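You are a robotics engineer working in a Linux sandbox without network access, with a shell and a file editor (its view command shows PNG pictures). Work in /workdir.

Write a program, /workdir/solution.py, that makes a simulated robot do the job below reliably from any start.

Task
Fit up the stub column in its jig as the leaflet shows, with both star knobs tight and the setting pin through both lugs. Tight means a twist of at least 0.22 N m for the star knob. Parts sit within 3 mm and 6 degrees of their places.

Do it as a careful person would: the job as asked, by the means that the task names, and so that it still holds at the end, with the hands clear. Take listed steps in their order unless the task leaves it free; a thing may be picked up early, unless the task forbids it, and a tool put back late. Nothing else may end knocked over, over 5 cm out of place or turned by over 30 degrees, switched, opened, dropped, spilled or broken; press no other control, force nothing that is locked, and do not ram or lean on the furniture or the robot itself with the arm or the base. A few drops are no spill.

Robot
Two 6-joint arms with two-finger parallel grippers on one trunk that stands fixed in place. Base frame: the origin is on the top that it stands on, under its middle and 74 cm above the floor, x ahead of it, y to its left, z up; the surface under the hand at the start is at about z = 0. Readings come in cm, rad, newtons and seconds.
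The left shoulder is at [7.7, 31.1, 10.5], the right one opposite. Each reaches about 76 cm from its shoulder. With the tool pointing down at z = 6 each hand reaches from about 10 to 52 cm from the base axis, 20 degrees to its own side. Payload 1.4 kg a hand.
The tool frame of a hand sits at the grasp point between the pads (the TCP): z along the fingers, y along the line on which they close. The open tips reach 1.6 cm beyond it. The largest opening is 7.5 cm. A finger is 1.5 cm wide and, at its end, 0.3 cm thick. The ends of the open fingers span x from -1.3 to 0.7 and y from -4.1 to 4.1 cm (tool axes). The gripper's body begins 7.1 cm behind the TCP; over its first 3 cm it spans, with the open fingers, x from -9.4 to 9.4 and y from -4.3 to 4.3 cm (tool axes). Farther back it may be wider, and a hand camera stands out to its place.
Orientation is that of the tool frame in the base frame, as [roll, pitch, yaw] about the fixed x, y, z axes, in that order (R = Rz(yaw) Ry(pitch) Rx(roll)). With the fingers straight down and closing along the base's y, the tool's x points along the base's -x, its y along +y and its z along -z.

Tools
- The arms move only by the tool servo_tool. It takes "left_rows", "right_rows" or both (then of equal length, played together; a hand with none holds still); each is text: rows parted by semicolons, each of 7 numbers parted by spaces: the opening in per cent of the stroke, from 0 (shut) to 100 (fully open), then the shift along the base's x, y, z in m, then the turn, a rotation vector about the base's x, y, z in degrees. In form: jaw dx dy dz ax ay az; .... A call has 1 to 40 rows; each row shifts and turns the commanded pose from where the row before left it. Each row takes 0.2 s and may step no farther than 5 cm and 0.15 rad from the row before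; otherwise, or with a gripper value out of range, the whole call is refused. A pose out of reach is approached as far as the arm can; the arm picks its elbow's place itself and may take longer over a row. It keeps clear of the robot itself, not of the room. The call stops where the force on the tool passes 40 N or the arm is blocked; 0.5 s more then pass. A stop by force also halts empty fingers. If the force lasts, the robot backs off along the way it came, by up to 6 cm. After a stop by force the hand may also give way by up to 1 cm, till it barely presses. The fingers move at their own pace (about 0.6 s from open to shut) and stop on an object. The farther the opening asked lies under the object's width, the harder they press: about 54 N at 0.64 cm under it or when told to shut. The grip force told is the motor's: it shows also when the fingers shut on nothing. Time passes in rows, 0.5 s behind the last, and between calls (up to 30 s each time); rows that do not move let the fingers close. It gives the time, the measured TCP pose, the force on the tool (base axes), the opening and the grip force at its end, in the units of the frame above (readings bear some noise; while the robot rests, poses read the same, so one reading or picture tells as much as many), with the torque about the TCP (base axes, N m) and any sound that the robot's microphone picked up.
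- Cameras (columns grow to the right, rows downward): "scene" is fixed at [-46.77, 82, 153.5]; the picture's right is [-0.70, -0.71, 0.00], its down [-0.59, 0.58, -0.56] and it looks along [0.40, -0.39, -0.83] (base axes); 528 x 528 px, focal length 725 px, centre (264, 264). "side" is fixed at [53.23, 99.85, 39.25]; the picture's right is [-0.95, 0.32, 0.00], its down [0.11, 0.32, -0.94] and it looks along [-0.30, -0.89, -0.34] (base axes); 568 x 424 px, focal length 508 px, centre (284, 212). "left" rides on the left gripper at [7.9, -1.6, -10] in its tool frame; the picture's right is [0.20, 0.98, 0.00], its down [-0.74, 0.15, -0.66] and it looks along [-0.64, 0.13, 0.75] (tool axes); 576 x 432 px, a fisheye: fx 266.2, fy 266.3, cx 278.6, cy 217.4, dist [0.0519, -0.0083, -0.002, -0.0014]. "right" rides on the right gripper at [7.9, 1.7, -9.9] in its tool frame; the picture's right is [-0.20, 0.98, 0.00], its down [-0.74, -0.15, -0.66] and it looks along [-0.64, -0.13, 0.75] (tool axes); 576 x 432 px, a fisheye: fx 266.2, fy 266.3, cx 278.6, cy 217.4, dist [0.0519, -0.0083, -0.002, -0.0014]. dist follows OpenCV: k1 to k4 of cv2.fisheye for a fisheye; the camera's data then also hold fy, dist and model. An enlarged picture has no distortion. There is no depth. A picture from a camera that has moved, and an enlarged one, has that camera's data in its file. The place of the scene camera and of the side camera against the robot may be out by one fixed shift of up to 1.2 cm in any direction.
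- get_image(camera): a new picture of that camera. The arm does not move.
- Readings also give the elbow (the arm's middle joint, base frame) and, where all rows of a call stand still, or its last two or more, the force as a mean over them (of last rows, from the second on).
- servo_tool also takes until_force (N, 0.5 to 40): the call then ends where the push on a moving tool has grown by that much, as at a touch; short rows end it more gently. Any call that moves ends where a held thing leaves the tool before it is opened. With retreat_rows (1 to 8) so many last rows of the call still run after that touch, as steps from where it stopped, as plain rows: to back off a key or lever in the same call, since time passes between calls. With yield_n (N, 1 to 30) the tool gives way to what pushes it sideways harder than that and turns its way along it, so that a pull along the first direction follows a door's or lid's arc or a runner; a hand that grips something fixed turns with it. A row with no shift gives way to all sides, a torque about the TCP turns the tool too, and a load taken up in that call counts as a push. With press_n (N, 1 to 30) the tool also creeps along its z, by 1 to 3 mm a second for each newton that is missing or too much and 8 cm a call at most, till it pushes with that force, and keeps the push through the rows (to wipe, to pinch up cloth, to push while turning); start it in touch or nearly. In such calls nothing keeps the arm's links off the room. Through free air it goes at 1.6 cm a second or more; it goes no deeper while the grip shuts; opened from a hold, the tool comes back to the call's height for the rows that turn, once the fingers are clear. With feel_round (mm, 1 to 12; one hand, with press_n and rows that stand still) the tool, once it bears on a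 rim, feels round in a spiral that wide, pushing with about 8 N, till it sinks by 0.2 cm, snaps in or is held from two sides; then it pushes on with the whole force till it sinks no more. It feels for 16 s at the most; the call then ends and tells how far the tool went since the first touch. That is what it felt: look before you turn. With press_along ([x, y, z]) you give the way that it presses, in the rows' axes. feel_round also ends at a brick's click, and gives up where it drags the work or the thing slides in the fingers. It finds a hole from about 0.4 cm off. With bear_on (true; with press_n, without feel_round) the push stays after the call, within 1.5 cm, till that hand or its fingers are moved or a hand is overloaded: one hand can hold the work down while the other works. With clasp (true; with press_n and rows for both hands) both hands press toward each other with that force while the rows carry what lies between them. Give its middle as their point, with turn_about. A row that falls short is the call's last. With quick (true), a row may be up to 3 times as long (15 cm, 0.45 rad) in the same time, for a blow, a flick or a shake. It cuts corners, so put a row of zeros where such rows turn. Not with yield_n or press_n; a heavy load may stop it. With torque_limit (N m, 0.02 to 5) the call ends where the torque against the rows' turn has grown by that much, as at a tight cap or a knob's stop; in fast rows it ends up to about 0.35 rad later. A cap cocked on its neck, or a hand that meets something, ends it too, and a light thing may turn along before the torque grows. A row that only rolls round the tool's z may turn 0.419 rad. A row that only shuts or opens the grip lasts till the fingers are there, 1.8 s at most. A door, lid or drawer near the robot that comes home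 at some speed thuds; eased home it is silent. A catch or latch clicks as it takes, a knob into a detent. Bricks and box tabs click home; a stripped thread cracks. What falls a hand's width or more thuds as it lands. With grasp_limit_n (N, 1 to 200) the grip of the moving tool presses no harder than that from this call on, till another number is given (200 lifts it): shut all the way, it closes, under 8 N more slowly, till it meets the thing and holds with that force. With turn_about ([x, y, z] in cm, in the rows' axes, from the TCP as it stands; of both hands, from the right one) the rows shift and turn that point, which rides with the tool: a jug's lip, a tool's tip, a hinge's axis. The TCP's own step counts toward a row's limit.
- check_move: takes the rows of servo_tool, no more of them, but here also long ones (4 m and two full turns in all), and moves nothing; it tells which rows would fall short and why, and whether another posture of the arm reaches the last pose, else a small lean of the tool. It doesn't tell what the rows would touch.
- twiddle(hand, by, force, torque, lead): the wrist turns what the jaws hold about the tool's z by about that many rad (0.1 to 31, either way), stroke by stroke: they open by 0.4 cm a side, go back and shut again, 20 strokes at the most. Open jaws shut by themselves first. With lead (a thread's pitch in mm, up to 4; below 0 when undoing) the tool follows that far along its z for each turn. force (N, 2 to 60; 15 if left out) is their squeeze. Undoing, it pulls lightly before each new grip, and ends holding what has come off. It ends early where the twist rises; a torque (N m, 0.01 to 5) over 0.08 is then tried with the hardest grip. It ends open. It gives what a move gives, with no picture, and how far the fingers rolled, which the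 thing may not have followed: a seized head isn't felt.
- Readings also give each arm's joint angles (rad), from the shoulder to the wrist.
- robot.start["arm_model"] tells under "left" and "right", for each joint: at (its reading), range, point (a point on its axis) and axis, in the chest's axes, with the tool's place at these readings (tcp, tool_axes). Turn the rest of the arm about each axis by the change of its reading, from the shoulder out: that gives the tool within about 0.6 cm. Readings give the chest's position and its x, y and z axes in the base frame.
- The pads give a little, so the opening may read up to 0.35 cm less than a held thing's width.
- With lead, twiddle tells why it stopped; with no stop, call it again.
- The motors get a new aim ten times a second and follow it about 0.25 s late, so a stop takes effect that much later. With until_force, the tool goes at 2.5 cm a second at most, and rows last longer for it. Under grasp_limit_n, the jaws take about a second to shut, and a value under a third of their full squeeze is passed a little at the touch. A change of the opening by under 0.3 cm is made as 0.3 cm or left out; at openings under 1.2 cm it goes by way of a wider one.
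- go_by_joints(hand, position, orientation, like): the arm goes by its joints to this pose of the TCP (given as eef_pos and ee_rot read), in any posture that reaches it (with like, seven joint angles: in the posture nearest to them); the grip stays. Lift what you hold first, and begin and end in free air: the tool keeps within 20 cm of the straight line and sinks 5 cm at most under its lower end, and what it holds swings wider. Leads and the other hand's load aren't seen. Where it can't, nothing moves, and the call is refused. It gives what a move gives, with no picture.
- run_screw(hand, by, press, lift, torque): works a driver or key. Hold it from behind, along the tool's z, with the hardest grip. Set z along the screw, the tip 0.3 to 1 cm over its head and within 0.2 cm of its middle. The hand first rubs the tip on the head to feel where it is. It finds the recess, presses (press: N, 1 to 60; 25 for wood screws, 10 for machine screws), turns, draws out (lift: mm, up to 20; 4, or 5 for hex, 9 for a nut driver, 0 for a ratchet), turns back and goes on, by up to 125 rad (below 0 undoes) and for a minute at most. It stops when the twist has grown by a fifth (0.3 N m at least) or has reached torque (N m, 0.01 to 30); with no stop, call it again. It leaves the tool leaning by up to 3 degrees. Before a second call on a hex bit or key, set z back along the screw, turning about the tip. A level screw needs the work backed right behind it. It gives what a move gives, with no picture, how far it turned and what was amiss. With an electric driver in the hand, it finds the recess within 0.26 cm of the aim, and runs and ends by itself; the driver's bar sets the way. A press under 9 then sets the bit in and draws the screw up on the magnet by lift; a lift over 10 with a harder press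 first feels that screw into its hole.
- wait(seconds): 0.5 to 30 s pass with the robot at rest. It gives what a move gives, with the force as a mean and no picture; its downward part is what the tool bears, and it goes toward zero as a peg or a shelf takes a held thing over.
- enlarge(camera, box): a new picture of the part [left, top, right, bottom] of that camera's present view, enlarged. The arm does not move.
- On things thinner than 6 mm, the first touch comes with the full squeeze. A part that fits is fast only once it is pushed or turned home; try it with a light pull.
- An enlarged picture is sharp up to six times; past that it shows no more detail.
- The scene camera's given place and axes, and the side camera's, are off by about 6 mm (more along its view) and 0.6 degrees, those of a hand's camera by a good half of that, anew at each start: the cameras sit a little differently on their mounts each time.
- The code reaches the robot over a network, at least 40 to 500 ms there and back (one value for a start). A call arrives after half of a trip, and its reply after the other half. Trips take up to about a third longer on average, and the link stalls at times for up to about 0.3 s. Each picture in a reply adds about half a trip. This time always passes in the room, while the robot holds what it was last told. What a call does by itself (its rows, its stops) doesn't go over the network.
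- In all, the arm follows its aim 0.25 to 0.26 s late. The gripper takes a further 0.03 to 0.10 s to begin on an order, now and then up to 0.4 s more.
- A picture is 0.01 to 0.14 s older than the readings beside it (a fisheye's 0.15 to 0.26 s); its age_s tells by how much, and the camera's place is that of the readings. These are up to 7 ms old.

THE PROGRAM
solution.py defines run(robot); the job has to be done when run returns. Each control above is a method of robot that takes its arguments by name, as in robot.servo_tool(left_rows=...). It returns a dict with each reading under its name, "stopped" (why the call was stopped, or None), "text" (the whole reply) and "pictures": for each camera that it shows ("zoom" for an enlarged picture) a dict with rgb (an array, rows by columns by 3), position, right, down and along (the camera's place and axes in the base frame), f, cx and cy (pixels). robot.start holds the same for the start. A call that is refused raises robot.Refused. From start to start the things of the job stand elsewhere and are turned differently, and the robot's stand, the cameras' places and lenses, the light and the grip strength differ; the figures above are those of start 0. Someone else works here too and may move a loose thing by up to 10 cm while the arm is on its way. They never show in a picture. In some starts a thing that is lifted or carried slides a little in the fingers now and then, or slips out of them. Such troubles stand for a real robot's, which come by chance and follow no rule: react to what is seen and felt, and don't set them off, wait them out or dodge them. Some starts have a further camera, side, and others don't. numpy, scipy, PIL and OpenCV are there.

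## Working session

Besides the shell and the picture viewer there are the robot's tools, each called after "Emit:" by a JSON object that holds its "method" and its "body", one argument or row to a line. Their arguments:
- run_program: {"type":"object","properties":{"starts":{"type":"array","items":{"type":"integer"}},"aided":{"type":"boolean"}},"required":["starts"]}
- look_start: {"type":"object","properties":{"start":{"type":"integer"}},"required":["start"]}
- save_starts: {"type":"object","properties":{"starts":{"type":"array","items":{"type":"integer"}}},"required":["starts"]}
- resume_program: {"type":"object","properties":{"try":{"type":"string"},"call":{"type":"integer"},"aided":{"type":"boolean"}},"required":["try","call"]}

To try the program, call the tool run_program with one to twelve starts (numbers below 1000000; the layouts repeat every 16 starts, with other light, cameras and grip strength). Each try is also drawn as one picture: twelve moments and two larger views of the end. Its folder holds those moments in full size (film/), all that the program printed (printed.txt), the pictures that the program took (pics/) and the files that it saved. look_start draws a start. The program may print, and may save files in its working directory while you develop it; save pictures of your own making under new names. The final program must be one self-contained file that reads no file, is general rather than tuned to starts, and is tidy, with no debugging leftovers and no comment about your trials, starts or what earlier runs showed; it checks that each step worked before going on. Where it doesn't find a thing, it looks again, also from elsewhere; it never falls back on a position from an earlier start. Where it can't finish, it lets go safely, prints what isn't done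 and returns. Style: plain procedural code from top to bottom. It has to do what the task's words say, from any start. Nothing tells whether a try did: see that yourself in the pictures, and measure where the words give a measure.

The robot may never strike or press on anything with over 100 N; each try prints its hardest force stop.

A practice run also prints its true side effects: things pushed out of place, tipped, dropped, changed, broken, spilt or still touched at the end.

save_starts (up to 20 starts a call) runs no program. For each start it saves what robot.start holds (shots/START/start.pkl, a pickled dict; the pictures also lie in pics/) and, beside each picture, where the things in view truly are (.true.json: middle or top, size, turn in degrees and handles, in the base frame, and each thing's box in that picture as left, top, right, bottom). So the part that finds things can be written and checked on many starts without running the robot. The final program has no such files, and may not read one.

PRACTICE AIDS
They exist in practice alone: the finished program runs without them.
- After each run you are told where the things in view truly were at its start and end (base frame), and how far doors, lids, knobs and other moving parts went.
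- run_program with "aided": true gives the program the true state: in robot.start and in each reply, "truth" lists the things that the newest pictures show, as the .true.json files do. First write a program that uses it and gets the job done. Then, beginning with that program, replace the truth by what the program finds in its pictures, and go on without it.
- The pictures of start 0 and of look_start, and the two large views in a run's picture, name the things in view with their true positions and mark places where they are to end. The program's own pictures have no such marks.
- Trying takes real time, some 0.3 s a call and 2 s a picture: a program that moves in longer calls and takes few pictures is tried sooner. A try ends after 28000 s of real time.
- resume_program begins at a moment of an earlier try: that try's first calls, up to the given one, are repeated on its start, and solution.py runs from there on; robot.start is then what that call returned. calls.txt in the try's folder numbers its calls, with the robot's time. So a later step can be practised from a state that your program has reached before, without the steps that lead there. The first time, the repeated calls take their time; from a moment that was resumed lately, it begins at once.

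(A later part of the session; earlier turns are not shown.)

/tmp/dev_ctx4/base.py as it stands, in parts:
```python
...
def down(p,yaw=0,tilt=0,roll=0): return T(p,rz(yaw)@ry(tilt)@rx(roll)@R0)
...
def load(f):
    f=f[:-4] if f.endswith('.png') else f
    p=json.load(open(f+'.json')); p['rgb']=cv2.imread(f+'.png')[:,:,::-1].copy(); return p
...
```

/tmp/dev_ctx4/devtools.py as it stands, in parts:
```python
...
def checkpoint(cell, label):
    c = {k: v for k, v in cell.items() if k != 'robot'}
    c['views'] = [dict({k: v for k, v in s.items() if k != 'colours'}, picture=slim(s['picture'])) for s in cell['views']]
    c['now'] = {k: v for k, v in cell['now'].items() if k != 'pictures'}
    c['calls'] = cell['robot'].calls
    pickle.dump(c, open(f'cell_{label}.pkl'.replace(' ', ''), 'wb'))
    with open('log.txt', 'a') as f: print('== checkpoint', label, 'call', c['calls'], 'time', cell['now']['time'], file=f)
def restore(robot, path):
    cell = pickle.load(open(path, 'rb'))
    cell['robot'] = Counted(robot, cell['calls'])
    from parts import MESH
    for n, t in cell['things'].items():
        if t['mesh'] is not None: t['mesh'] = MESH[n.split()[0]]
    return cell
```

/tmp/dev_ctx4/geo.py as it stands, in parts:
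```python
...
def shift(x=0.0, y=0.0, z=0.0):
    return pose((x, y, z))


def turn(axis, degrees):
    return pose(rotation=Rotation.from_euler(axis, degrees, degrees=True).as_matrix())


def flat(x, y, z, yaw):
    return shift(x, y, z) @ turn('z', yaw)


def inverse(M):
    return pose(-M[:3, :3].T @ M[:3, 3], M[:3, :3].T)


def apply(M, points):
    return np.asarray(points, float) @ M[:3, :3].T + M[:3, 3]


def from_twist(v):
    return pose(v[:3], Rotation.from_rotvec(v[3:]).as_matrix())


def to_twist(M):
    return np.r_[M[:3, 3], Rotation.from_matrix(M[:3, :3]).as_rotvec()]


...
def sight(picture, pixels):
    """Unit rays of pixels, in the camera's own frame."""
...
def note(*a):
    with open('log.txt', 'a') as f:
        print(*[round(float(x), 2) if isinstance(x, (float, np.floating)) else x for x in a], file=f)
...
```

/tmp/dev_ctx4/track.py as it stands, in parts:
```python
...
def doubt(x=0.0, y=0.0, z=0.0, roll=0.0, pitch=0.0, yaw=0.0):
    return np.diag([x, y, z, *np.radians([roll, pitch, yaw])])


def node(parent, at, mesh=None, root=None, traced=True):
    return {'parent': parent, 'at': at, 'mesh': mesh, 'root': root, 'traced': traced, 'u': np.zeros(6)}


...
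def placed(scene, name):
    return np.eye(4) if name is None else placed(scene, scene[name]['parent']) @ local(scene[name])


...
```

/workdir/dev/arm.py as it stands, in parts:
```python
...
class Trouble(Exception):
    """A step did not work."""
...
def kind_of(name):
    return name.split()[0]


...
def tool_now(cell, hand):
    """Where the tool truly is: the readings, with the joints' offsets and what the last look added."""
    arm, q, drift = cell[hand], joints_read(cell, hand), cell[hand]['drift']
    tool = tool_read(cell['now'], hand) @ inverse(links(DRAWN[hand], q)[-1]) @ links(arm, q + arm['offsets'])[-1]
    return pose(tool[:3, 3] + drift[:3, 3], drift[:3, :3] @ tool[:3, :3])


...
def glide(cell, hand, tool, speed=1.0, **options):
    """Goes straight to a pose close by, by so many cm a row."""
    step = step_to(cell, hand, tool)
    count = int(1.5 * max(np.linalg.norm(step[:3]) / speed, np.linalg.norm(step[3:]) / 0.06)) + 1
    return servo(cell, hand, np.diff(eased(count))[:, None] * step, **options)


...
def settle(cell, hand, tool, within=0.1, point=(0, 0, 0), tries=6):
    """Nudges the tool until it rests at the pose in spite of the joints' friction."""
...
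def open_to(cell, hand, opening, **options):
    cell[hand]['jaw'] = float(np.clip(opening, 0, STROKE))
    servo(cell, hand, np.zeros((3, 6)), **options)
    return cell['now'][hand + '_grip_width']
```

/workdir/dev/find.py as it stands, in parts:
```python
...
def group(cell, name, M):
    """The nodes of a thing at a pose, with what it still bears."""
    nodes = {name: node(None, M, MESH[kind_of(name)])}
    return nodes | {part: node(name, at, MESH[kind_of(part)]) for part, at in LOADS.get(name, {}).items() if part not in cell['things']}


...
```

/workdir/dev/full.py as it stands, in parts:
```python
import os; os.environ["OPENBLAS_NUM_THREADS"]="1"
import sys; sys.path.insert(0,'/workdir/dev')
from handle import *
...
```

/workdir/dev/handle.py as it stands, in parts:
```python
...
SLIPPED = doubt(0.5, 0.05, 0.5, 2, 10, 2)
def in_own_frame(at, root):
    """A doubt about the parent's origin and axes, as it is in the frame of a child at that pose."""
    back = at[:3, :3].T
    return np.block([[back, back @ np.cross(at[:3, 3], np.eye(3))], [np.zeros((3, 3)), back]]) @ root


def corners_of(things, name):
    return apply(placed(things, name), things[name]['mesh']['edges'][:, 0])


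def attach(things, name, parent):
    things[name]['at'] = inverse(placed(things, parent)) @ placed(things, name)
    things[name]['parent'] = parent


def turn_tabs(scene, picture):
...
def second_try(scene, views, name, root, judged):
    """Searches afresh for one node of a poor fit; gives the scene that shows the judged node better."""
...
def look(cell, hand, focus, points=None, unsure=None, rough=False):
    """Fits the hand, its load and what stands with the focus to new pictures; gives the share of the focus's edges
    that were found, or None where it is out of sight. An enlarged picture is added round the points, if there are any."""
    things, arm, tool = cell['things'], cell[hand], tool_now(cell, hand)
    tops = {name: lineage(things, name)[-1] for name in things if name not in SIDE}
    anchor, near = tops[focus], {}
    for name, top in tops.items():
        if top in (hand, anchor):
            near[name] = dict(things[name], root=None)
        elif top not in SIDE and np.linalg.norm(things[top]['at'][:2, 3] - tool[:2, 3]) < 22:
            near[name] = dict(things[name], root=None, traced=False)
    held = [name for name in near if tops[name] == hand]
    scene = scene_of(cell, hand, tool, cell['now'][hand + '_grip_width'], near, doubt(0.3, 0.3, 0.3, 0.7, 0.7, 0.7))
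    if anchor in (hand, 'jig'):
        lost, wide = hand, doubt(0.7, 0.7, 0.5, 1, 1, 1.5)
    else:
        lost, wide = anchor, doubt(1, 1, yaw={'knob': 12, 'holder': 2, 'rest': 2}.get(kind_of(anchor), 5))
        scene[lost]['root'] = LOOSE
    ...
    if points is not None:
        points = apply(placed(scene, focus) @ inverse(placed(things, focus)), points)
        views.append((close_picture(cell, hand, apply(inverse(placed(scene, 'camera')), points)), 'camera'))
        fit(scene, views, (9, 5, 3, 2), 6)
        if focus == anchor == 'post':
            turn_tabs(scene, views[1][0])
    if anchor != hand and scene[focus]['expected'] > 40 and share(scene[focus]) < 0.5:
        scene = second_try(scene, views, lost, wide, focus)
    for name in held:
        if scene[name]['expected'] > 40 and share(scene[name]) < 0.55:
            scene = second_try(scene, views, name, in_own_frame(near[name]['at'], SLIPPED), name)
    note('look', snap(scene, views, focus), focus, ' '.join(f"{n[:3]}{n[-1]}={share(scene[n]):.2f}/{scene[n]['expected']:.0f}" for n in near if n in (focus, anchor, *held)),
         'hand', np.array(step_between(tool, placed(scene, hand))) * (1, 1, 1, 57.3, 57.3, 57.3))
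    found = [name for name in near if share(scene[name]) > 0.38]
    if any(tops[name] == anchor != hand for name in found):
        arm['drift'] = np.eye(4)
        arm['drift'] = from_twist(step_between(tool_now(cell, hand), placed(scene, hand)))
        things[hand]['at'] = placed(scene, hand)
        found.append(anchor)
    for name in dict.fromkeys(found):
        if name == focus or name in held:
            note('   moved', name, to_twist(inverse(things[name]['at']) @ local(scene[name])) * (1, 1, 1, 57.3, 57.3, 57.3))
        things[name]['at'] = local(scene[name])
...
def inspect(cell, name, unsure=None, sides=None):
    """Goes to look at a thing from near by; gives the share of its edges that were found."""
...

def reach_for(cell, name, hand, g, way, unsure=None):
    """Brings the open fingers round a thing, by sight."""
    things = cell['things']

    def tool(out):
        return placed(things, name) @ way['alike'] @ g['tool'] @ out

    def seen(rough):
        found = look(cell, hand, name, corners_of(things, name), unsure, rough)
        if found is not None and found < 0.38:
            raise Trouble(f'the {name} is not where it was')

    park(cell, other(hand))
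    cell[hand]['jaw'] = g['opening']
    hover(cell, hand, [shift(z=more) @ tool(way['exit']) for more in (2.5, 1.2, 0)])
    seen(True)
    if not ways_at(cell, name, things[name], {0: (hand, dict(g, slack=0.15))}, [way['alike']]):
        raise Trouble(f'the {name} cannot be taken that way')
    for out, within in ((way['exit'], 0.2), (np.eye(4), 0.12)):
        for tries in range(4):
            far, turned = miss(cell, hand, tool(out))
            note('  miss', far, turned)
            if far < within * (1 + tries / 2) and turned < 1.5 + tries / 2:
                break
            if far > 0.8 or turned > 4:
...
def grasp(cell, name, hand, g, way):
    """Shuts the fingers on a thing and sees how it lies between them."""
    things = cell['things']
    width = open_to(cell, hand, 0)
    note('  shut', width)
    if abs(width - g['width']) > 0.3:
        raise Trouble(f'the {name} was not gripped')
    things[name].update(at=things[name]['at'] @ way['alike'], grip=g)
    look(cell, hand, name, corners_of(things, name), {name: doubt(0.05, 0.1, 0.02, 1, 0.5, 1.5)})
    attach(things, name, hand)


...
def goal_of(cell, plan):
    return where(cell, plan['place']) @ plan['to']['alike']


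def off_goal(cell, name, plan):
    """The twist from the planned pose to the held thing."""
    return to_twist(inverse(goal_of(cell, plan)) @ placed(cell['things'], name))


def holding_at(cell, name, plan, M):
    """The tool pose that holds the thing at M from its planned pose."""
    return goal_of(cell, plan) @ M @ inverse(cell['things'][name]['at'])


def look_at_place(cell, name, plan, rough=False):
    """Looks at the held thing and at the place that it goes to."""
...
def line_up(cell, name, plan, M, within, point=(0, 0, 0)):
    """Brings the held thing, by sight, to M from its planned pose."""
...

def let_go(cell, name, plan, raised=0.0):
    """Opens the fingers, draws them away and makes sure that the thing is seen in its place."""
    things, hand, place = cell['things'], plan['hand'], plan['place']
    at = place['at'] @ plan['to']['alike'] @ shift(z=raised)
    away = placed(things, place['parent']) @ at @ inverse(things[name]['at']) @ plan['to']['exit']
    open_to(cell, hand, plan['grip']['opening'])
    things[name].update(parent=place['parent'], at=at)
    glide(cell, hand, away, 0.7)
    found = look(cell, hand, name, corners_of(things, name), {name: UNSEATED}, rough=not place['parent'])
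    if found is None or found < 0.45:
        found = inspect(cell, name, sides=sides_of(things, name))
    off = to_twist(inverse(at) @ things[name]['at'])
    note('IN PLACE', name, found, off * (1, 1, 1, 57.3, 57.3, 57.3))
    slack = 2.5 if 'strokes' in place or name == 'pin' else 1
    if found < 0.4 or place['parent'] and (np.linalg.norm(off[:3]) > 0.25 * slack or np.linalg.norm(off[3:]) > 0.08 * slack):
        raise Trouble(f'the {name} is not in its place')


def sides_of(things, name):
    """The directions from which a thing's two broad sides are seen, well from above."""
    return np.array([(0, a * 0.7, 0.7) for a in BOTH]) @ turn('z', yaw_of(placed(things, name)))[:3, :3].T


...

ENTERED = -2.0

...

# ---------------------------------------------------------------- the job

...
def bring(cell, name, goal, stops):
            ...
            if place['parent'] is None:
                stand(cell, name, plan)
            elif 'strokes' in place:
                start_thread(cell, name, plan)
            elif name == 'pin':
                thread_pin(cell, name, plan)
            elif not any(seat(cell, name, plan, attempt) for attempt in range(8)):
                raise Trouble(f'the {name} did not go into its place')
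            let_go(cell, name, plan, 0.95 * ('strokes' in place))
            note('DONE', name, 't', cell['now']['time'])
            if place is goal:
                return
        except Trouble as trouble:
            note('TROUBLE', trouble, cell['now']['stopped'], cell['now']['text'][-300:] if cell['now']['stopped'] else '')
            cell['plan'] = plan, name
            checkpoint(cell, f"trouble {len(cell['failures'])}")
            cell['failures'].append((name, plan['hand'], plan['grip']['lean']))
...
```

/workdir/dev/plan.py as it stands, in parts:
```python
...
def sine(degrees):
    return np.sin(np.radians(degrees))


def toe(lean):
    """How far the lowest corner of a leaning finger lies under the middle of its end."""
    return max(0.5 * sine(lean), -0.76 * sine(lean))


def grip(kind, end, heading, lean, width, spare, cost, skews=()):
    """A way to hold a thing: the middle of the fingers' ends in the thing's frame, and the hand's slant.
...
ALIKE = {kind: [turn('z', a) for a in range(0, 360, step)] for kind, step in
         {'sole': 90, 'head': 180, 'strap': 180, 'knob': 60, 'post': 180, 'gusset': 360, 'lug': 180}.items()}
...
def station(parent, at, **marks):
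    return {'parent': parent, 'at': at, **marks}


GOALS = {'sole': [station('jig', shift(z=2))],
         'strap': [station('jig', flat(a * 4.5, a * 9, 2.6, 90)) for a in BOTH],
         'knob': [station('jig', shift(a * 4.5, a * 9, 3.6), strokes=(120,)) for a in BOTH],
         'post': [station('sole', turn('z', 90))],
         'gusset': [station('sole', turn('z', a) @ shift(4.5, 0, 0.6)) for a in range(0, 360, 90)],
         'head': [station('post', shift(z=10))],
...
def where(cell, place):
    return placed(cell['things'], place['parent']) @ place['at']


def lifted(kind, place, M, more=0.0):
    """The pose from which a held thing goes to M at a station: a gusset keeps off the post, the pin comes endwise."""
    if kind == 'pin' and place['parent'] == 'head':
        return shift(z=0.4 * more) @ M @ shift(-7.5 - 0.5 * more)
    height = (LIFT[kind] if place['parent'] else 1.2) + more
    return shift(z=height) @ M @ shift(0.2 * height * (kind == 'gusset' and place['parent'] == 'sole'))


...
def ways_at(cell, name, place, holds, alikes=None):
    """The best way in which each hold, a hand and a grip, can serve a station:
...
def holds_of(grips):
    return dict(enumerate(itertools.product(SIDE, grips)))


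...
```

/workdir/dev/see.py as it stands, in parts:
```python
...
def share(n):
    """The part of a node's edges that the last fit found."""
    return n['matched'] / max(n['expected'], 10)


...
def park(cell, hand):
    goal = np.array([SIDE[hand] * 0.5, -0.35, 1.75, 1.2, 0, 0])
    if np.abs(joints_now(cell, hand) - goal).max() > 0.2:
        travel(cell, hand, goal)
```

View /tmp/a.png

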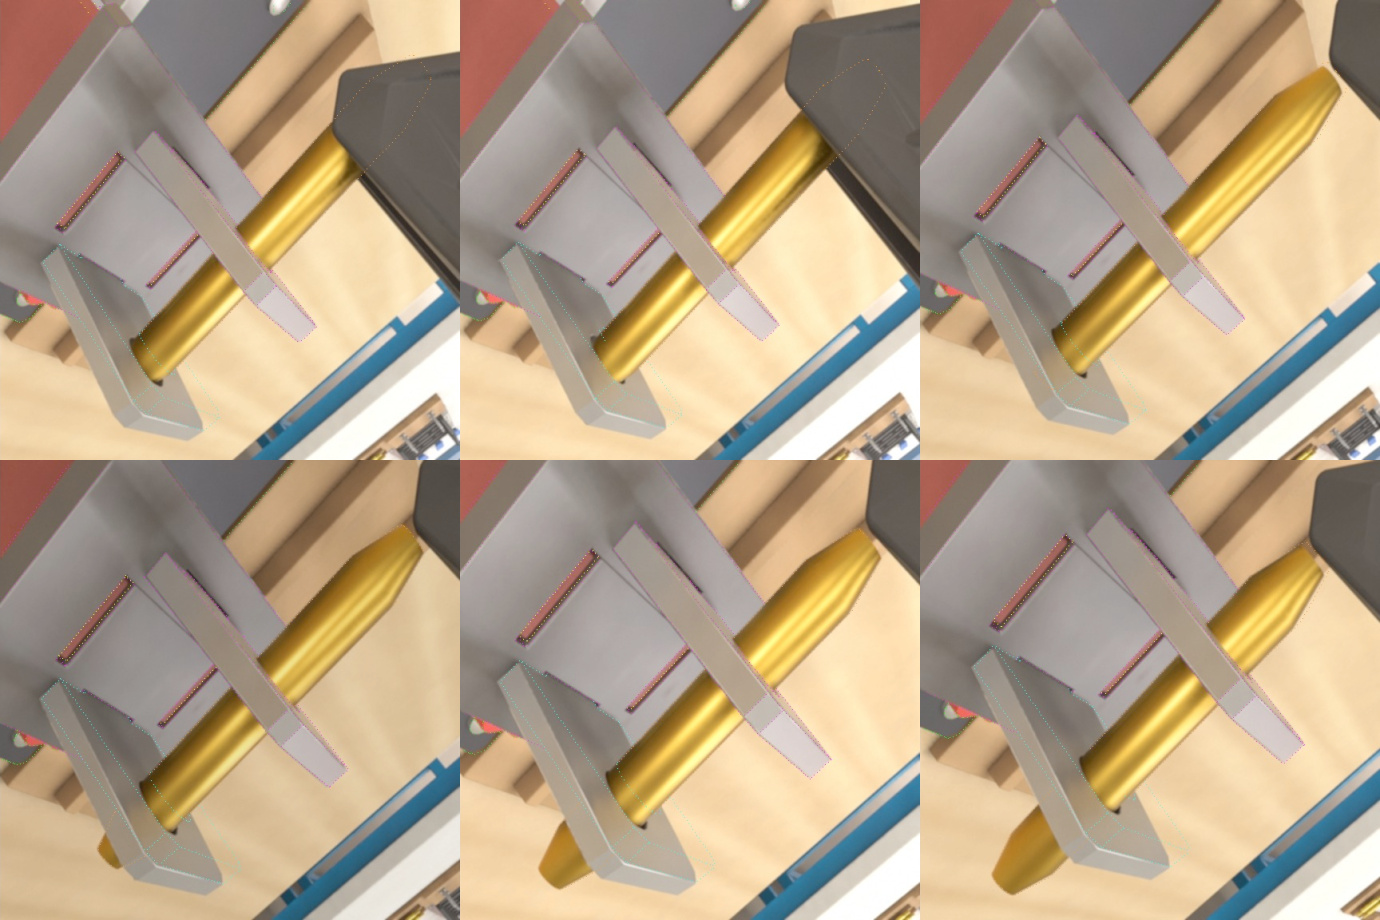

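```bash
cd /workdir
python3 - <<'E'
s=open('dev/handle.py').read()
a=s.index('ENTERED = -2.0'); b=s.index('# ---------------------------------------------------------------- the job')
new='''ENTERED = -1.9
LUGS = ('lug 1', 'lug 2')
ASKEW = {'pin': doubt(0.5, 0.06, 0.06, 0, 1.5, 1.5), **{lug: doubt(0.04, 0.04, 0.05, 7, 0.5, 1) for lug in LUGS}}
PINCHES = [grip('lug', (0, 0, 3.55 + toe(a)), 0, a, 0.6, 0.9, abs(a - 20) / 30) for a in (-15, 0, 15, 30, 45, 58)]
PUSHES = [grip('pin', (-5.6, side * (0.7 * sine(a) - 0.3), -0.6), 90 * side, a, 0, 0, abs(a - 20) / 30) for a in (-15, 0, 15, 30, 45, 58) for side in BOTH]


def thread_pin(cell, name, plan):
    """Leads the pin through the near lug and just into the far one; farther on, a lifted lug could lock on it."""
    hand, alike = plan['hand'], plan['to']['alike']
    line_up(cell, name, plan, shift(-7.6), 0.15, (4, 0, 0))
    for reach in np.linspace(-7.1, ENTERED, 10):
        glide(cell, hand, holding_at(cell, name, plan, shift(reach)), 0.3)
        look_at_place(cell, name, plan)
        note('  pin', reach, off_goal(cell, name, plan) * (1, 1, 1, 57.3, 57.3, 57.3))
        tip = apply(from_twist(off_goal(cell, name, plan)), (4, 0, 0))
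        if reach < -3 and np.linalg.norm(tip[1:]) > 0.25:
            line_up(cell, name, plan, shift(reach), 0.12, (4, 0, 0))


def touch(cell, name, place, grips, alikes):
    """Brings the handier hand's fingers to a thing in the column, by one of these grips."""
    holds = holds_of(grips)
    ways = ways_at(cell, name, place, holds, alikes)
    if not ways:
        raise Trouble(f'no hand gets to the {name}')
    k = min(ways, key=lambda k: ways[k]['cost'])
    note('TOUCH', name, holds[k][0], holds[k][1]['lean'], ways[k]['cost'])
    reach_for(cell, name, *holds[k], ways[k], ASKEW, place)
    return *holds[k], ways[k]


def right_lug(cell, name):
    """Stands a leaning lug up between the fingers, without gripping it."""
    place = GOALS['lug'][int(cell['things'][name]['at'][1, 3] > 0)]
    hand, g, way = touch(cell, name, place, PINCHES, ALIKE['lug'])
    open_to(cell, hand, 0.9)
    open_to(cell, hand, g['opening'])
    cell['things'][name]['at'] = place['at']
    glide(cell, hand, tool_now(cell, hand) @ way['exit'], 0.7)


def push_pin(cell):
    """Slides the pin to the middle with the side of the shut fingers."""
    pin, middle = cell['things']['pin'], GOALS['pin'][0]['at']
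    if pin['at'][1, 3] > 0:
        middle = middle @ turn('z', 180)
    short = abs(pin['at'][1, 3])
    hand, g, way = touch(cell, 'pin', station('head', middle @ shift(-short), endwise=1), PUSHES, [np.eye(4)])

    def push(to):
        glide(cell, hand, placed(cell['things'], 'head') @ middle @ shift(to) @ g['tool'], 0.25)

    reached = 0.35 if short > 0.6 else 0.5
    for _ in range(6):
        push(reached)
        pin['at'] = middle @ shift(max(-short, min(reached - 0.7, 0)))
        look(cell, hand, 'pin', corners_of(cell['things'], 'pin'), ASKEW)
        short = -apply(inverse(middle), pin['at'][:3, 3])[0]
        finger = (inverse(placed(cell['things'], 'head') @ middle) @ tool_now(cell, hand) @ inverse(g['tool']))[0, 3]
        note('  push', reached, finger, short)
        if short < 0.08:
            break
        reached = finger + 0.8 * short
    push(-0.5)
    glide(cell, hand, tool_now(cell, hand) @ way['exit'], 0.7)


def true_up(cell):
    """Sees to it that both lugs stand upright and that the pin is in the middle."""
    things = cell['things']
    for _ in range(10):
        found = inspect(cell, 'pin', ASKEW, sides_of(things, 'pin'))
        leans = {lug: abs(np.degrees(things[lug]['at'][1, 2])) for lug in LUGS}
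        note('TRUE', found, leans, things['pin']['at'][:3, 3])
        if found < 0.45:
            continue
        if max(leans.values()) > 3.5:
            right_lug(cell, max(leans, key=leans.get))
        elif abs(things['pin']['at'][1, 3]) > 0.16:
            push_pin(cell)
        else:
            return
    raise Trouble('the pin is not seen in the middle of two upright lugs')


'''
s=s[:a]+new+s[b:]
s=s.replace('''def reach_for(cell, name, hand, g, way, unsure=None):
    """Brings the open fingers round a thing, by sight."""
    things = cell['things']

    def tool(out):
        return placed(things, name) @ way['alike'] @ g['tool'] @ out
''','''def reach_for(cell, name, hand, g, way, unsure=None, place=None):
    """Brings the open fingers round a thing, or round the place where it should be, by sight."""
    things = cell['things']
    place = place or things[name]

    def tool(out):
        return where(cell, place) @ way['alike'] @ g['tool'] @ out
''')
s=s.replace("if not ways_at(cell, name, things[name], {0: (hand, dict(g, slack=0.15))}","if not ways_at(cell, name, place, {0: (hand, dict(g, slack=0.15))}")
s=s.replace('''    for name in held:
        if scene[name]['expected'] > 40 and share(scene[name]) < 0.55:
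            scene = second_try(scene, views, name, in_own_frame(near[name]['at'], SLIPPED), name)
''','''    for name in held:
        if scene[name]['expected'] > 40 and share(scene[name]) < 0.55:
            scene = second_try(scene, views, name, in_own_frame(near[name]['at'], SLIPPED), name)
    for name, root in (unsure or {}).items():
        if scene[name]['expected'] > 40 and share(scene[name]) < 0.66:
            scene = second_try(scene, views, name, root, name)
''')
s=s.replace('''for n in near if n in (focus, anchor, *held))''','''for n in near if n in (focus, anchor, *held, *(unsure or {})))''')
s=s.replace('''def let_go(cell, name, plan, raised=0.0):''','''def let_go(cell, name, plan, short=np.eye(4)):''')
s=s.replace("at = place['at'] @ plan['to']['alike'] @ shift(z=raised)","at = place['at'] @ plan['to']['alike'] @ short")
s=s.replace("let_go(cell, name, plan, 0.95 * ('strokes' in place))","let_go(cell, name, plan, shift(ENTERED * (name == 'pin'), 0, 0.95 * ('strokes' in place)))")
open('dev/handle.py','w').write(s)
s=open('dev/plan.py').read()
s=s.replace("return shift(z=0.4 * more) @ M @ shift(-7.5 - 0.5 * more)","return shift(z=0.4 * more) @ M @ shift(-place.get('endwise', 7.6) - 0.5 * more)")
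open('dev/plan.py','w').write(s)
E
cat > solution.py <<'E'
import os; os.environ["OPENBLAS_NUM_THREADS"]="1"
import sys; sys.path.insert(0,'/workdir/dev')
from handle import *
from devtools import *
import traceback, see
def run(robot):
    cell=restore(robot,'/workdir/runs/028_start111/cell_carriedpin.pkl')
    try:
        plan,name=cell['plan']
        thread_pin(cell,name,plan)
        let_go(cell,name,plan,shift(ENTERED))
        checkpoint(cell,'entered')
        true_up(cell)
        for hand in SIDE: park(cell,hand)
    except Exception as e:
        note(traceback.format_exc()); checkpoint(cell,'fail'); print('FAIL',repr(e))
E
cat > /tmp/r4.py <<'E'
import sys; sys.path.insert(0,'/workdir/dev')
import os; os.environ["OPENBLAS_NUM_THREADS"]="1"; os.chdir('/tmp')
from handle import *
import pickle,time
cell=pickle.load(open(f'/workdir/runs/029_start111/cell_pushed.pkl','rb'))
for x,y,yaw in ((32,15,0),(32,0,0),(32,25,0),(27,5,0),(35,26,0),(31,-6,0),(39.8,15.6,-48)):
    cell['things']={k:v for k,v in cell['things'].items() if k not in('leaflet','rest','holder')}
    cell['things']['jig']['at']=flat(x,y,0,yaw); out=[]
    for place in GOALS['lug']:
        holds=holds_of(PINCHES); w=ways_at(cell,'lug 1' if (cell['things']['lug 1']['at'][1,3]>0)==(place['at'][1,3]>0) else 'lug 2',place,holds,ALIKE['lug'])
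        k=min(w,key=lambda k:w[k]['cost']) if w else None; out.append((len(w),holds[k][0],holds[k][1]['lean'],round(float(w[k]['cost']),1)) if w else None)
    for a in (0,180):
        for short in (1.9,0):
            holds=holds_of(PUSHES); w=ways_at(cell,'pin',station('head',GOALS['pin'][0]['at']@turn('z',a)@shift(-short),endwise=1),holds,[np.eye(4)])
            k=min(w,key=lambda k:w[k]['cost']) if w else None; out.append((len(w),holds[k][0],holds[k][1]['lean'],round(float(w[k]['cost']),1)) if w else None)
    print(x,y,out)
for g in PUSHES[::2]: print(g['lean'],apply(inverse(g['tool']),(-4.5,0,0)),[e[:3,3] for e in g['exits']])
E
python3 /tmp/r4.py
```

```text
32 15 [(7, 'right', 45, 1.6), (6, 'right', 45, 1.8), (9, 'right', 45, 1.2), (9, 'right', 45, 1.2), (7, 'right', 58, 1.6), (7, 'right', 45, 1.5)]
32 0 [(6, 'left', 30, 1.6), (6, 'left', 30, 1.8), (8, 'left', 30, 1.0), (8, 'left', 30, 1.1), (6, 'left', 45, 1.5), (6, 'left', 30, 1.4)]
32 25 [(1, 'right', 58, 1.8), (1, 'right', 58, 2.1), (2, 'right', 58, 1.3), (2, 'right', 58, 1.4), (1, 'right', 58, 2.6), (2, 'right', 58, 1.9)]
27 5 [(7, 'right', 30, 1.4), (7, 'right', 30, 1.6), (9, 'right', 30, 0.9), (9, 'right', 30, 1.0), (7, 'left', 30, 1.3), (7, 'right', 30, 1.3)]
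35 26 [(1, 'right', 58, 2.1), None, (2, 'right', 58, 1.4), (3, 'right', 58, 1.5), None, None]
31 -6 [(7, 'left', 30, 1.6), (6, 'left', 45, 1.8), (8, 'left', 30, 1.0), (8, 'left', 30, 1.1), (6, 'left', 45, 1.4), (7, 'right', 30, 1.4)]
39.8 15.6 [(5, 'right', 58, 1.7), (4, 'right', 58, 1.7), (8, 'right', 58, 1.4), (8, 'right', 58, 1.4), (4, 'right', 45, 1.1), (4, 'right', 45, 1.2)]
-15 [-0.31  1.1   0.9 ] [array([ 0. ,  0. , -1.5]), array([ 0.39,  0.  , -1.45])]
0 [-0.3  1.1  1. ] [array([ 0. ,  0. , -1.5]), array([ 0.25,  0.  , -1.48])]
15 [-0.27  1.1   1.05] [array([ 0. ,  0. , -1.5]), array([-0.39,  0.  , -1.45])]
30 [-0.26  1.1   1.06] [array([ 0. ,  0. , -1.5]), array([-0.75,  0.  , -1.3 ])]
45 [-0.29  1.1   1.04] [array([ 0. ,  0. , -1.5]), array([-1.24,  0.  , -1.24])]
58 [-0.35  1.1   1.03] [array([ 0. ,  0. , -1.5]), array([-1.48,  0.  , -0.93])]
```

```bash
cd /workdir && sed -i 's/for a in (-15, 0, 15, 30, 45, 58)\]/for a in (-15, 0, 15, 30, 42, 52, 60, 68)]/; s/for a in (-15, 0, 15, 30, 45, 58) for side/for a in (-15, 0, 15, 30, 42, 52, 60, 68) for side/' dev/handle.py && python3 /tmp/r4.py | head -7
```

```text
32 15 [(11, 'right', 42, 1.7), (10, 'right', 52, 1.8), (13, 'right', 42, 1.1), (13, 'right', 42, 1.2), (11, 'right', 52, 1.5), (11, 'right', 52, 1.5)]
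32 0 [(10, 'left', 30, 1.6), (10, 'left', 30, 1.8), (12, 'left', 30, 1.0), (12, 'left', 30, 1.1), (10, 'left', 42, 1.4), (10, 'left', 30, 1.4)]
32 25 [(3, 'right', 60, 1.8), (2, 'right', 60, 2.0), (4, 'right', 52, 1.3), (4, 'right', 52, 1.4), (2, 'right', 68, 1.7), (3, 'right', 68, 1.7)]
27 5 [(11, 'right', 30, 1.4), (11, 'right', 30, 1.6), (13, 'right', 30, 0.9), (13, 'right', 30, 1.0), (11, 'left', 30, 1.3), (11, 'right', 30, 1.3)]
35 26 [(2, 'right', 68, 2.0), (2, 'right', 68, 2.1), (3, 'right', 52, 1.4), (5, 'right', 60, 1.5), (1, 'right', 68, 2.0), (1, 'right', 68, 1.9)]
31 -6 [(11, 'left', 30, 1.6), (10, 'left', 42, 1.7), (12, 'left', 30, 1.0), (12, 'left', 30, 1.1), (10, 'left', 42, 1.4), (11, 'left', 42, 1.4)]
39.8 15.6 [(9, 'right', 52, 1.6), (8, 'right', 52, 1.7), (12, 'right', 52, 1.3), (12, 'right', 52, 1.4), (8, 'right', 42, 1.1), (8, 'right', 42, 1.2)]
```

Emit:
{"method": "resume_program", "body": {
  "try": "028_start111",
  "call": 1023
}}

```text
start 111: the program ran to its end; ended at 2067 s after 119 calls; force stops 0; side effects: none; picture: runs/030_start111/film.png
truly, at the start (base frame, cm): sole plate middle [26.5, 39.7, 2.3], turned -90.0 degrees; slotted head plate middle [39.5, 39.6, 2.3], turned -90.0 degrees; square post middle [56.7, 53.1, 5.3], turned -98.0 degrees; stiffener gusset middle [38.3, -7.2, 4.7], turned 150.0 degrees; stiffener gusset middle [35.8, -11.6, 4.7], turned 150.0 degrees; stiffener gusset middle [33.3, -15.9, 4.7], turned 150.0 degrees; stiffener gusset middle [30.8, -20.2, 4.7], turned 150.0 degrees; fork lug middle [45.6, -11.5, 3.9], turned 150.0 degrees; fork lug middle [43.1, -15.8, 3.9], turned 150.0 degrees; setting pin middle [39.1, -22.7, 3.4], turned -120.0 degrees; clamp strap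 middle [11.1, 48.0, 0.5], turned -112.0 degrees; clamp strap middle [33.1, 64.7, 0.5], turned -115.0 degrees; star knob middle [45.3, 11.6, 1.2], turned 75.0 degrees; star knob middle [19.4, -14.6, 1.2], turned 102.0 degrees; plate rest middle [31.8, 39.7, 1.0], turned -90.0 degrees; gusset holder middle [38.1, -15.8, 1.6], turned -120.0 degrees
truly, at the end (base frame, cm): sole plate middle [32.0, 15.0, 2.3], turned -90.0 degrees; slotted head plate middle [31.9, 15.1, 12.3], turned 90.0 degrees; square post middle [32.0, 15.0, 7.3], turned -90.0 degrees; stiffener gusset middle [32.0, 19.5, 5.3], turned 91.0 degrees; stiffener gusset middle [36.5, 15.0, 5.3], turned 0.0 degrees; stiffener gusset middle [27.5, 15.0, 5.3], turned -180.0 degrees; stiffener gusset middle [32.0, 10.5, 5.3], turned -90.0 degrees; fork lug middle [30.3, 15.1, 14.5], turned -89.0 degrees; fork lug middle [33.5, 15.0, 14.5], turned -90.0 degrees; setting pin middle [29.8, 15.1, 15.1], turned -91.0 degrees; clamp strap middle [36.5, 24.0, 3.1], turned 90.0 degrees; clamp strap middle [27.4, 5.9, 3.1], turned 90.0 degrees; star knob middle [27.5, 6.0, 4.8], turned -55.0 degrees; star knob middle [36.5, 24.0, 4.8], turned 100.0 degrees; plate rest middle [31.8, 39.7, 1.0], turned -90.0 degrees; stub column leaflet middle [64.4, 5.3, 13.3], turned -85.0 degrees
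FAIL Trouble('the lug 2 is not where it was')
```

```bash
cd /workdir; grep -v "^   moved\|  miss" runs/030_start111/log.txt | cut -c1-170 | grep -v "^look.*head jig"
```

```text
  lined 0.33 1.77 [-7.86 -0.07  0.03  0.3  -0.99 -1.44]
  lined 0.19 1.16 [-7.66 -0.23  0.1   0.08 -0.14  1.15]
  lined 0.08 0.27 [-7.67  0.01  0.05 -0.15  0.23 -0.02]
  pin -7.1 [-7.08 -0.    0.   -0.3   0.24 -0.14]
  pin -6.52 [-6.57  0.02  0.05 -0.02 -0.1  -0.38]
  pin -5.94 [-5.93 -0.13  0.05 -0.22 -0.32 -0.16]
  pin -5.37 [-5.22 -0.15  0.15 -0.45 -0.58  0.11]
  pin -4.79 [-4.63 -0.13  0.16 -0.35 -0.53  0.02]
  pin -4.21 [-4.16 -0.11  0.15 -0.2  -0.55 -0.06]
  pin -3.63 [-3.48 -0.09  0.16 -0.57 -0.24 -0.07]
  pin -3.06 [-3.04 -0.09  0.15 -0.59 -0.46  0.08]
  pin -2.48 [-2.31 -0.09  0.15 -0.05 -0.97 -0.17]
  pin -1.9 [-1.91 -0.1   0.16  0.03 -1.42  0.09]
AGAIN left pin 0.16 0.18
AGAIN pin pin 0.16 0.71
look 14 pin jigg=0.67/162 pinn=0.71/133 hand [ 0.01  0.1  -0.02  0.18  0.15  0.31]
IN PLACE pin 0.71 [-0.33  0.01  0.07  0.78 -3.69 -4.48]
== checkpoint entered call 1070 time 1946.0
look 15 jig jigg=0.80/151 hand [-0.22 -0.15  0.05  0.63 -0.56 -0.06]
AGAIN lug 1 lug 1 0.63 0.63
look 16 pin jigg=0.79/267 lug1=0.63/210 lug2=0.73/210 pinn=0.72/167 hand [ 0.02 -0.06 -0.04  0.13  0.04 -0.02]
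TRUE 0.72 {'lug 1': np.float64(0.1276460326392316), 'lug 2': np.float64(0.14879750806044703)} [-0.11 -2.08  3.17]
TOUCH pin right 42 1.12
look 17 pin jigg=0.83/138 lug1=0.76/230 lug2=0.72/175 pinn=0.83/148 hand [-0.35 -0.02 -0.18 -1.27 -0.37  0.07]
look 18 pin jigg=0.86/115 lug1=0.75/238 lug2=0.68/169 pinn=0.80/156 hand [-0.21 -0.14 -0.07  0.5   0.02  0.37]
look 19 pin jigg=0.84/125 lug1=0.76/242 lug2=0.68/176 pinn=0.80/156 hand [ 0.03  0.01  0.03 -0.14 -0.07  0.06]
look 20 pin jigg=0.85/107 lug1=0.72/252 lug2=0.67/149 pinn=0.81/151 hand [ 0.18 -0.19  0.01  0.21  0.08 -0.3 ]
AGAIN pin pin 0.58 0.54
AGAIN lug 1 lug 1 0.19 0.73
look 21 pin jigg=0.83/96 lug1=0.73/261 lug2=0.70/222 pinn=0.83/131 hand [-0.24  0.15  0.03  0.12  0.14  0.32]
  push 0.35 -0.66 1.31
look 22 pin jigg=0.84/96 lug1=0.75/232 lug2=0.75/205 pinn=0.84/123 hand [-0.09  0.02  0.01  0.06  0.1   0.14]
  push 0.39 -0.23 0.9
look 23 pin jigg=0.84/97 lug1=0.74/231 lug2=0.73/204 pinn=0.87/121 hand [-0.08  0.09 -0.03  0.19 -0.01 -0.07]
  push 0.48 -0.17 0.84
AGAIN lug 1 lug 1 0.24 0.73
AGAIN lug 2 lug 2 0.19 0.74
look 24 pin jigg=0.80/94 lug1=0.72/235 lug2=0.74/194 pinn=0.84/118 hand [-0.08  0.04 -0.07  0.23 -0.38  0.03]
  push 0.5 -0.15 0.84
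AGAIN right pin 0.21 0.4
AGAIN pin pin 0.4 0.87
look 25 pin jigg=0.46/106 lug1=0.72/230 lug2=0.73/139 pinn=0.87/118 hand [-0.91 -0.15 -0.41  0.43 -3.22 -0.16]
  push 0.52 -0.2 0.87
AGAIN lug 1 lug 1 0.26 0.68
AGAIN lug 2 lug 2 0.3 0.75
look 26 pin jigg=0.41/97 lug1=0.73/232 lug2=0.75/196 pinn=0.81/117 hand [-0.5  -0.15 -0.23  0.44 -2.02  0.39]
  push 0.49 -0.02 0.84
look 27 jig jigg=0.68/209 hand [-0.45  0.19  0.   -0.47 -0.41  0.48]
AGAIN right pin 0.34 0.29
AGAIN pin pin 0.34 0.29
AGAIN lug 1 lug 1 0.2 0.21
AGAIN lug 2 lug 2 0.27 0.29
look 28 pin jigg=0.68/282 lug1=0.20/185 lug2=0.27/115 pinn=0.34/141 hand [ 0.04 -0.13  0.01  0.29  0.09 -0.13]
TRUE 0.34 {'lug 1': np.float64(10.660110440813494), 'lug 2': np.float64(15.486491436581815)} [-0.03 -0.84  3.26]
look 29 jig jigg=0.73/241 hand [-0.09  0.01  0.07 -0.34 -0.02 -0.18]
AGAIN right pin 0.33 0.32
AGAIN pin pin 0.33 0.29
AGAIN lug 1 lug 1 0.22 0.21
AGAIN lug 2 lug 2 0.25 0.48
look 30 pin jigg=0.69/406 lug1=0.22/219 lug2=0.48/220 pinn=0.32/170 hand [-0.11 -0.1  -0.05  0.33 -0.32  0.05]
TRUE 0.32 {'lug 1': np.float64(10.660110440813494), 'lug 2': np.float64(14.057483385548334)} [-0.03 -0.84  3.26]
look 31 jig jigg=0.77/293 hand [-0.63 -0.1   0.04 -0.3  -0.3   0.09]
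AGAIN right pin 0.19 0.2
AGAIN pin pin 0.19 0.36
AGAIN lug 1 lug 1 0.17 0.12
AGAIN lug 2 lug 2 0.18 0.3
look 32 pin jigg=0.78/257 lug1=0.18/216 lug2=0.30/157 pinn=0.34/149 hand [ 0.03  0.   -0.02  0.02  0.14  0.02]
TRUE 0.34 {'lug 1': np.float64(10.660110440813494), 'lug 2': np.float64(14.057483385548334)} [-0.03 -0.84  3.26]
look 33 jig jigg=0.73/295 hand [-0.55  0.04  0.12 -0.41 -0.1   0.2 ]
AGAIN right pin 0.19 0.2
AGAIN pin pin 0.19 0.36
AGAIN lug 1 lug 1 0.19 0.33
AGAIN lug 2 lug 2 0.21 0.38
look 34 pin jigg=0.70/417 lug1=0.34/214 lug2=0.38/202 pinn=0.44/166 hand [-0.01 -0.05 -0.03  0.17 -0.02  0.07]
TRUE 0.44 {'lug 1': np.float64(10.660110440813494), 'lug 2': np.float64(14.057483385548334)} [ 0.01 -1.37  3.19]
look 35 jig jigg=0.75/263 hand [-0.53 -0.19  0.12 -0.02 -0.36  0.24]
AGAIN right pin 0.34 0.38
AGAIN pin pin 0.38 0.49
AGAIN lug 1 lug 1 0.18 0.13
AGAIN lug 2 lug 2 0.17 0.23
look 36 pin jigg=0.76/327 lug1=0.09/184 lug2=0.23/183 pinn=0.58/129 hand [ 0.03  0.07 -0.04 -0.25  0.14  0.  ]
TRUE 0.58 {'lug 1': np.float64(10.660110440813494), 'lug 2': np.float64(14.057483385548334)} [ 0.12 -3.18  3.02]
TOUCH lug 2 right 52 2.05
AGAIN right lug 2 0.27 0.11
AGAIN lug 1 lug 1 0.12 0.12
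AGAIN lug 2 lug 2 0.27 0.28
look 37 lug 2 jigg=0.70/81 lug1=0.12/255 lug2=0.27/286 pinn=0.74/98 hand [-0.01  0.04  0.08 -0.79  0.61 -0.42]
Traceback (most recent call last):
  File "solution.py", line 13, in run
    true_up(cell)
    ~~~~~~~^^^^^^
  File "/workdir/dev/handle.py", line 527, in true_up
    right_lug(cell, max(leans, key=leans.get))
    ~~~~~~~~~^^^^^^^^^^^^^^^^^^^^^^^^^^^^^^^^^
  File "/workdir/dev/handle.py", line 484, in right_lug
    hand, g, way = touch(cell, name, place, PINCHES, ALIKE['lug'])
                   ~~~~~^^^^^^^^^^^^^^^^^^^^^^^^^^^^^^^^^^^^^^^^^^
  File "/workdir/dev/handle.py", line 477, in touch
    reach_for(cell, name, *holds[k], ways[k], ASKEW, place)
    ~~~~~~~~~^^^^^^^^^^^^^^^^^^^^^^^^^^^^^^^^^^^^^^^^^^^^^^
  File "/workdir/dev/handle.py", line 164, in reach_for
    seen(True)
    ~~~~^^^^^^
  File "/workdir/dev/handle.py", line 159, in seen
    raise Trouble(f'the {name} is not where it was')
arm.Trouble: the lug 2 is not where it was

== checkpoint fail call 1142 time 2065.8
```

```bash
cd /workdir && dev/S 111:20 21 22 24 26 28
```

```text
(no output)
```

View /tmp/a.png

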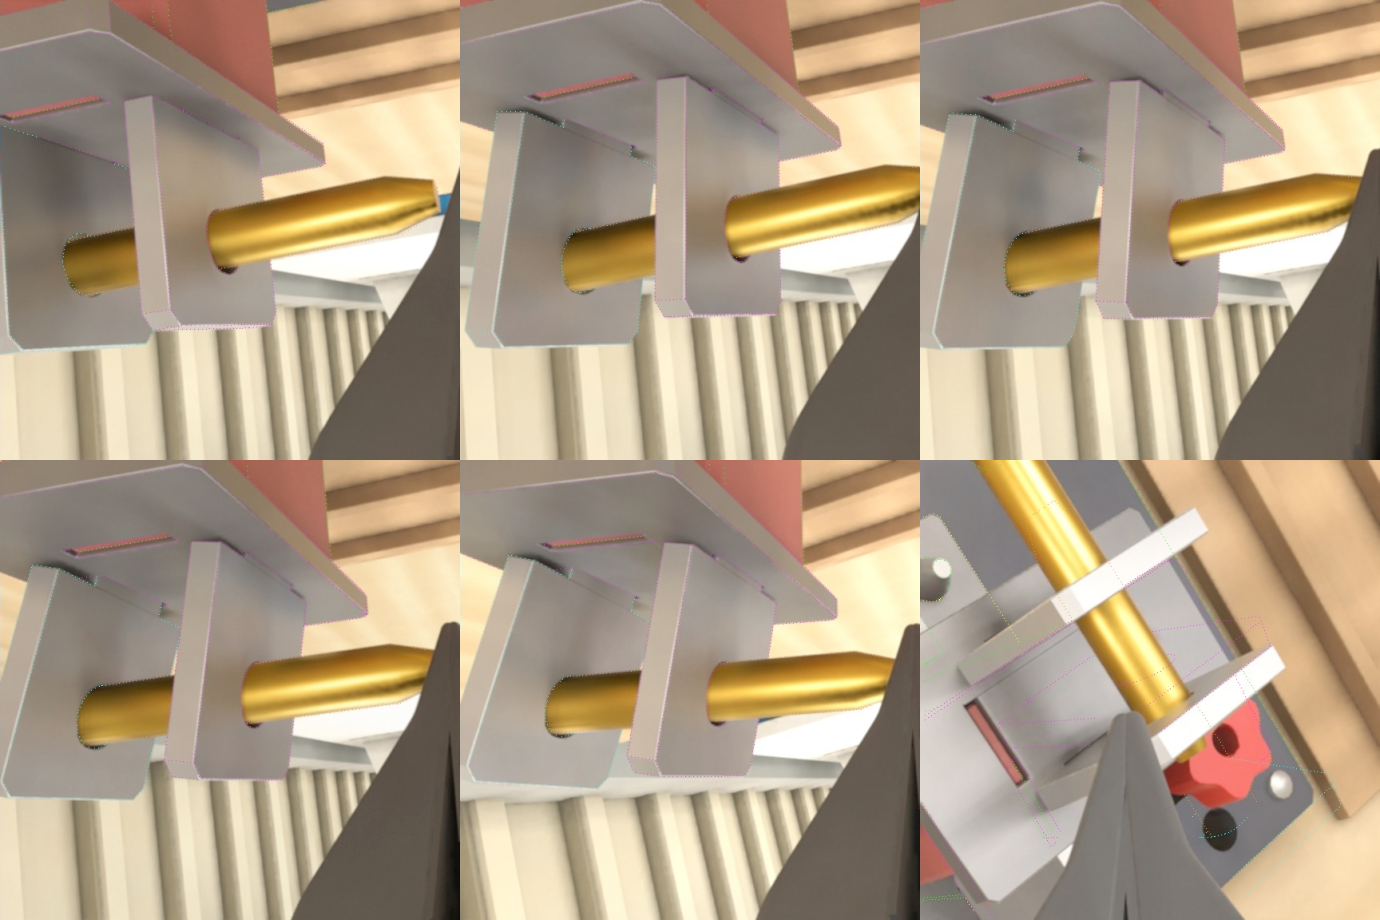

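```bash
cd /workdir
python3 - <<'E'
s=open('dev/handle.py').read()
a=s.index('PUSHES = '); b=s.index('def touch(')
new='''PUSHES = [grip('pin', (-5.6, side * (0.7 * sine(a) - 0.3), -1.7), 90 * side, a, 0, 0, abs(a - 20) / 30)
          for a in (-15, 0, 15, 30, 42, 52, 60, 68) for side in BOTH]


def thread_pin(cell, name, plan):
    """Leads the pin through the near lug and just into the far one; farther on, a lifted lug could lock on it.
    In the hole it is kept rather low, and steered only gently."""
    def holes():
        return [apply(inverse(goal_of(cell, plan)) @ placed(cell['things'], lug), (0, 0, 2.6)) for lug in LUGS]

    near = int(holes()[1][0] < 0)
    line_up(cell, name, plan, shift(-7.6, *holes()[near][1:]), 0.15, (4, 0, 0))
    for reach in np.linspace(-7.1, ENTERED, 10):
        aim = np.r_[reach, holes()[near][1:] - 0.1 * (reach > -5.5) * plan['to']['alike'][2, 1:3], 0, 0, 0]
        limit = np.array([9, 0.06, 0.06, 0.007, 0.007, 0.007]) * (1 if reach > -6 else 9)
        off = off_goal(cell, name, plan)
        glide(cell, plan['hand'], holding_at(cell, name, plan, from_twist(off + np.clip(aim - off, -limit, limit))), 0.3)
        look_at_place(cell, name, plan)
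        note('  pin', reach, off_goal(cell, name, plan) * (1, 1, 1, 57.3, 57.3, 57.3), holes()[near])


'''
s=s[:a]+new+s[b:]
a=s.index('def push_pin('); b=s.index('def true_up(')
new='''def push_pin(cell):
    """Slides the pin toward the middle with the side of the shut fingers. The strokes are short and rising,
    as the lugs lock on a pin whose end is pressed down."""
    things, pin = cell['things'], cell['things']['pin']
    middle = GOALS['pin'][0]['at'] @ turn('z', 180 * (pin['at'][1, 3] > 0))
    short, slack = abs(pin['at'][1, 3]), 0.75
    hand, g, way = touch(cell, 'pin', station('head', middle @ shift(-short), endwise=1), PUSHES, [np.eye(4)])

    def fingers(x, z):
        return placed(things, 'head') @ middle @ shift(x, 0, z) @ g['tool']

    for _ in range(5):
        step = min(short, 0.8)
        glide(cell, hand, fingers(step - short + slack, 1.1), 0.45)
        note('  finger', to_twist(inverse(placed(things, 'head') @ middle) @ tool_now(cell, hand) @ inverse(g['tool'])))
        glide(cell, hand, fingers(-short - 0.2, 1.1), 0.45)
        pin['home'] = middle @ shift(0.7 * step - short)
        look(cell, hand, 'pin', corners_of(things, 'pin'), ASKEW)
        gain = short + apply(inverse(middle), pin['at'][:3, 3])[0]
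        short, slack = short - gain, min(slack + 0.7 * np.clip(step - gain, -0.3, 0.3), 1.15)
        note('  push', step, gain, short, slack, leans_of(things))
        pin['home'] = middle @ shift(-short)
        if short < 0.12 or max(leans_of(things).values()) > 3.5:
            break
        glide(cell, hand, fingers(-short, 0), 0.45)
        settle(cell, hand, fingers(-short, 0), 0.2, tries=3)
    glide(cell, hand, tool_now(cell, hand) @ way['exit'], 0.7)


def leans_of(things):
    return {lug: abs(np.degrees(things[lug]['at'][1, 2])) for lug in LUGS}


'''
s=s[:a]+new+s[b:]
s=s.replace("leans = {lug: abs(np.degrees(things[lug]['at'][1, 2])) for lug in LUGS}\n        note","leans = leans_of(things)\n        note")
s=s.replace("    cell['things'][name]['at'] = place['at']\n","")
s=s.replace('''        if top in (hand, anchor):
            near[name] = dict(things[name], root=None)
''','''        if top in (hand, anchor):
            near[name] = dict(things[name], at=things[name].get('home', things[name]['at']), root=None)
''')
s=s.replace('''    things[name]['parent'] = parent
''','''    things[name]['parent'] = parent
    things[name].pop('home', None)
''')
s=s.replace('''    things[name].update(parent=place['parent'], at=at)
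    glide''','''    things[name].update(parent=place['parent'], at=at, **{'home': at} if place['parent'] and 'strokes' not in place else {})
    glide''')
s=s.replace('''    things[name].update(at=things[name]['at'] @ way['alike'], grip=g)
''','''    things[name].update(at=things[name]['at'] @ way['alike'], grip=g)
    things[name].pop('home', None)
''')
open('dev/handle.py','w').write(s)
s=open('dev/find.py').read()
s=s.replace("{part: node(name, at, MESH[kind_of(part)]) for part, at in","{part: dict(node(name, at, MESH[kind_of(part)]), home=at) for part, at in")
open('dev/find.py','w').write(s)
s=open('dev/devtools.py').read()
s=s.replace("    return cell\n","""    from plan import GOALS, ALIKE, inverse
    for n, (kind, k) in cell['done'].items():
        t = cell['things'][n]
        if kind != 'knob' and 'home' not in t:
            t['home'] = min((GOALS[kind][k]['at'] @ a for a in ALIKE[kind]), key=lambda M: np.abs(M - t['at']).sum())
    return cell
""")
open('dev/devtools.py','w').write(s)
E
grep -n "home" dev/*.py | wc -l
```

```text
9
```

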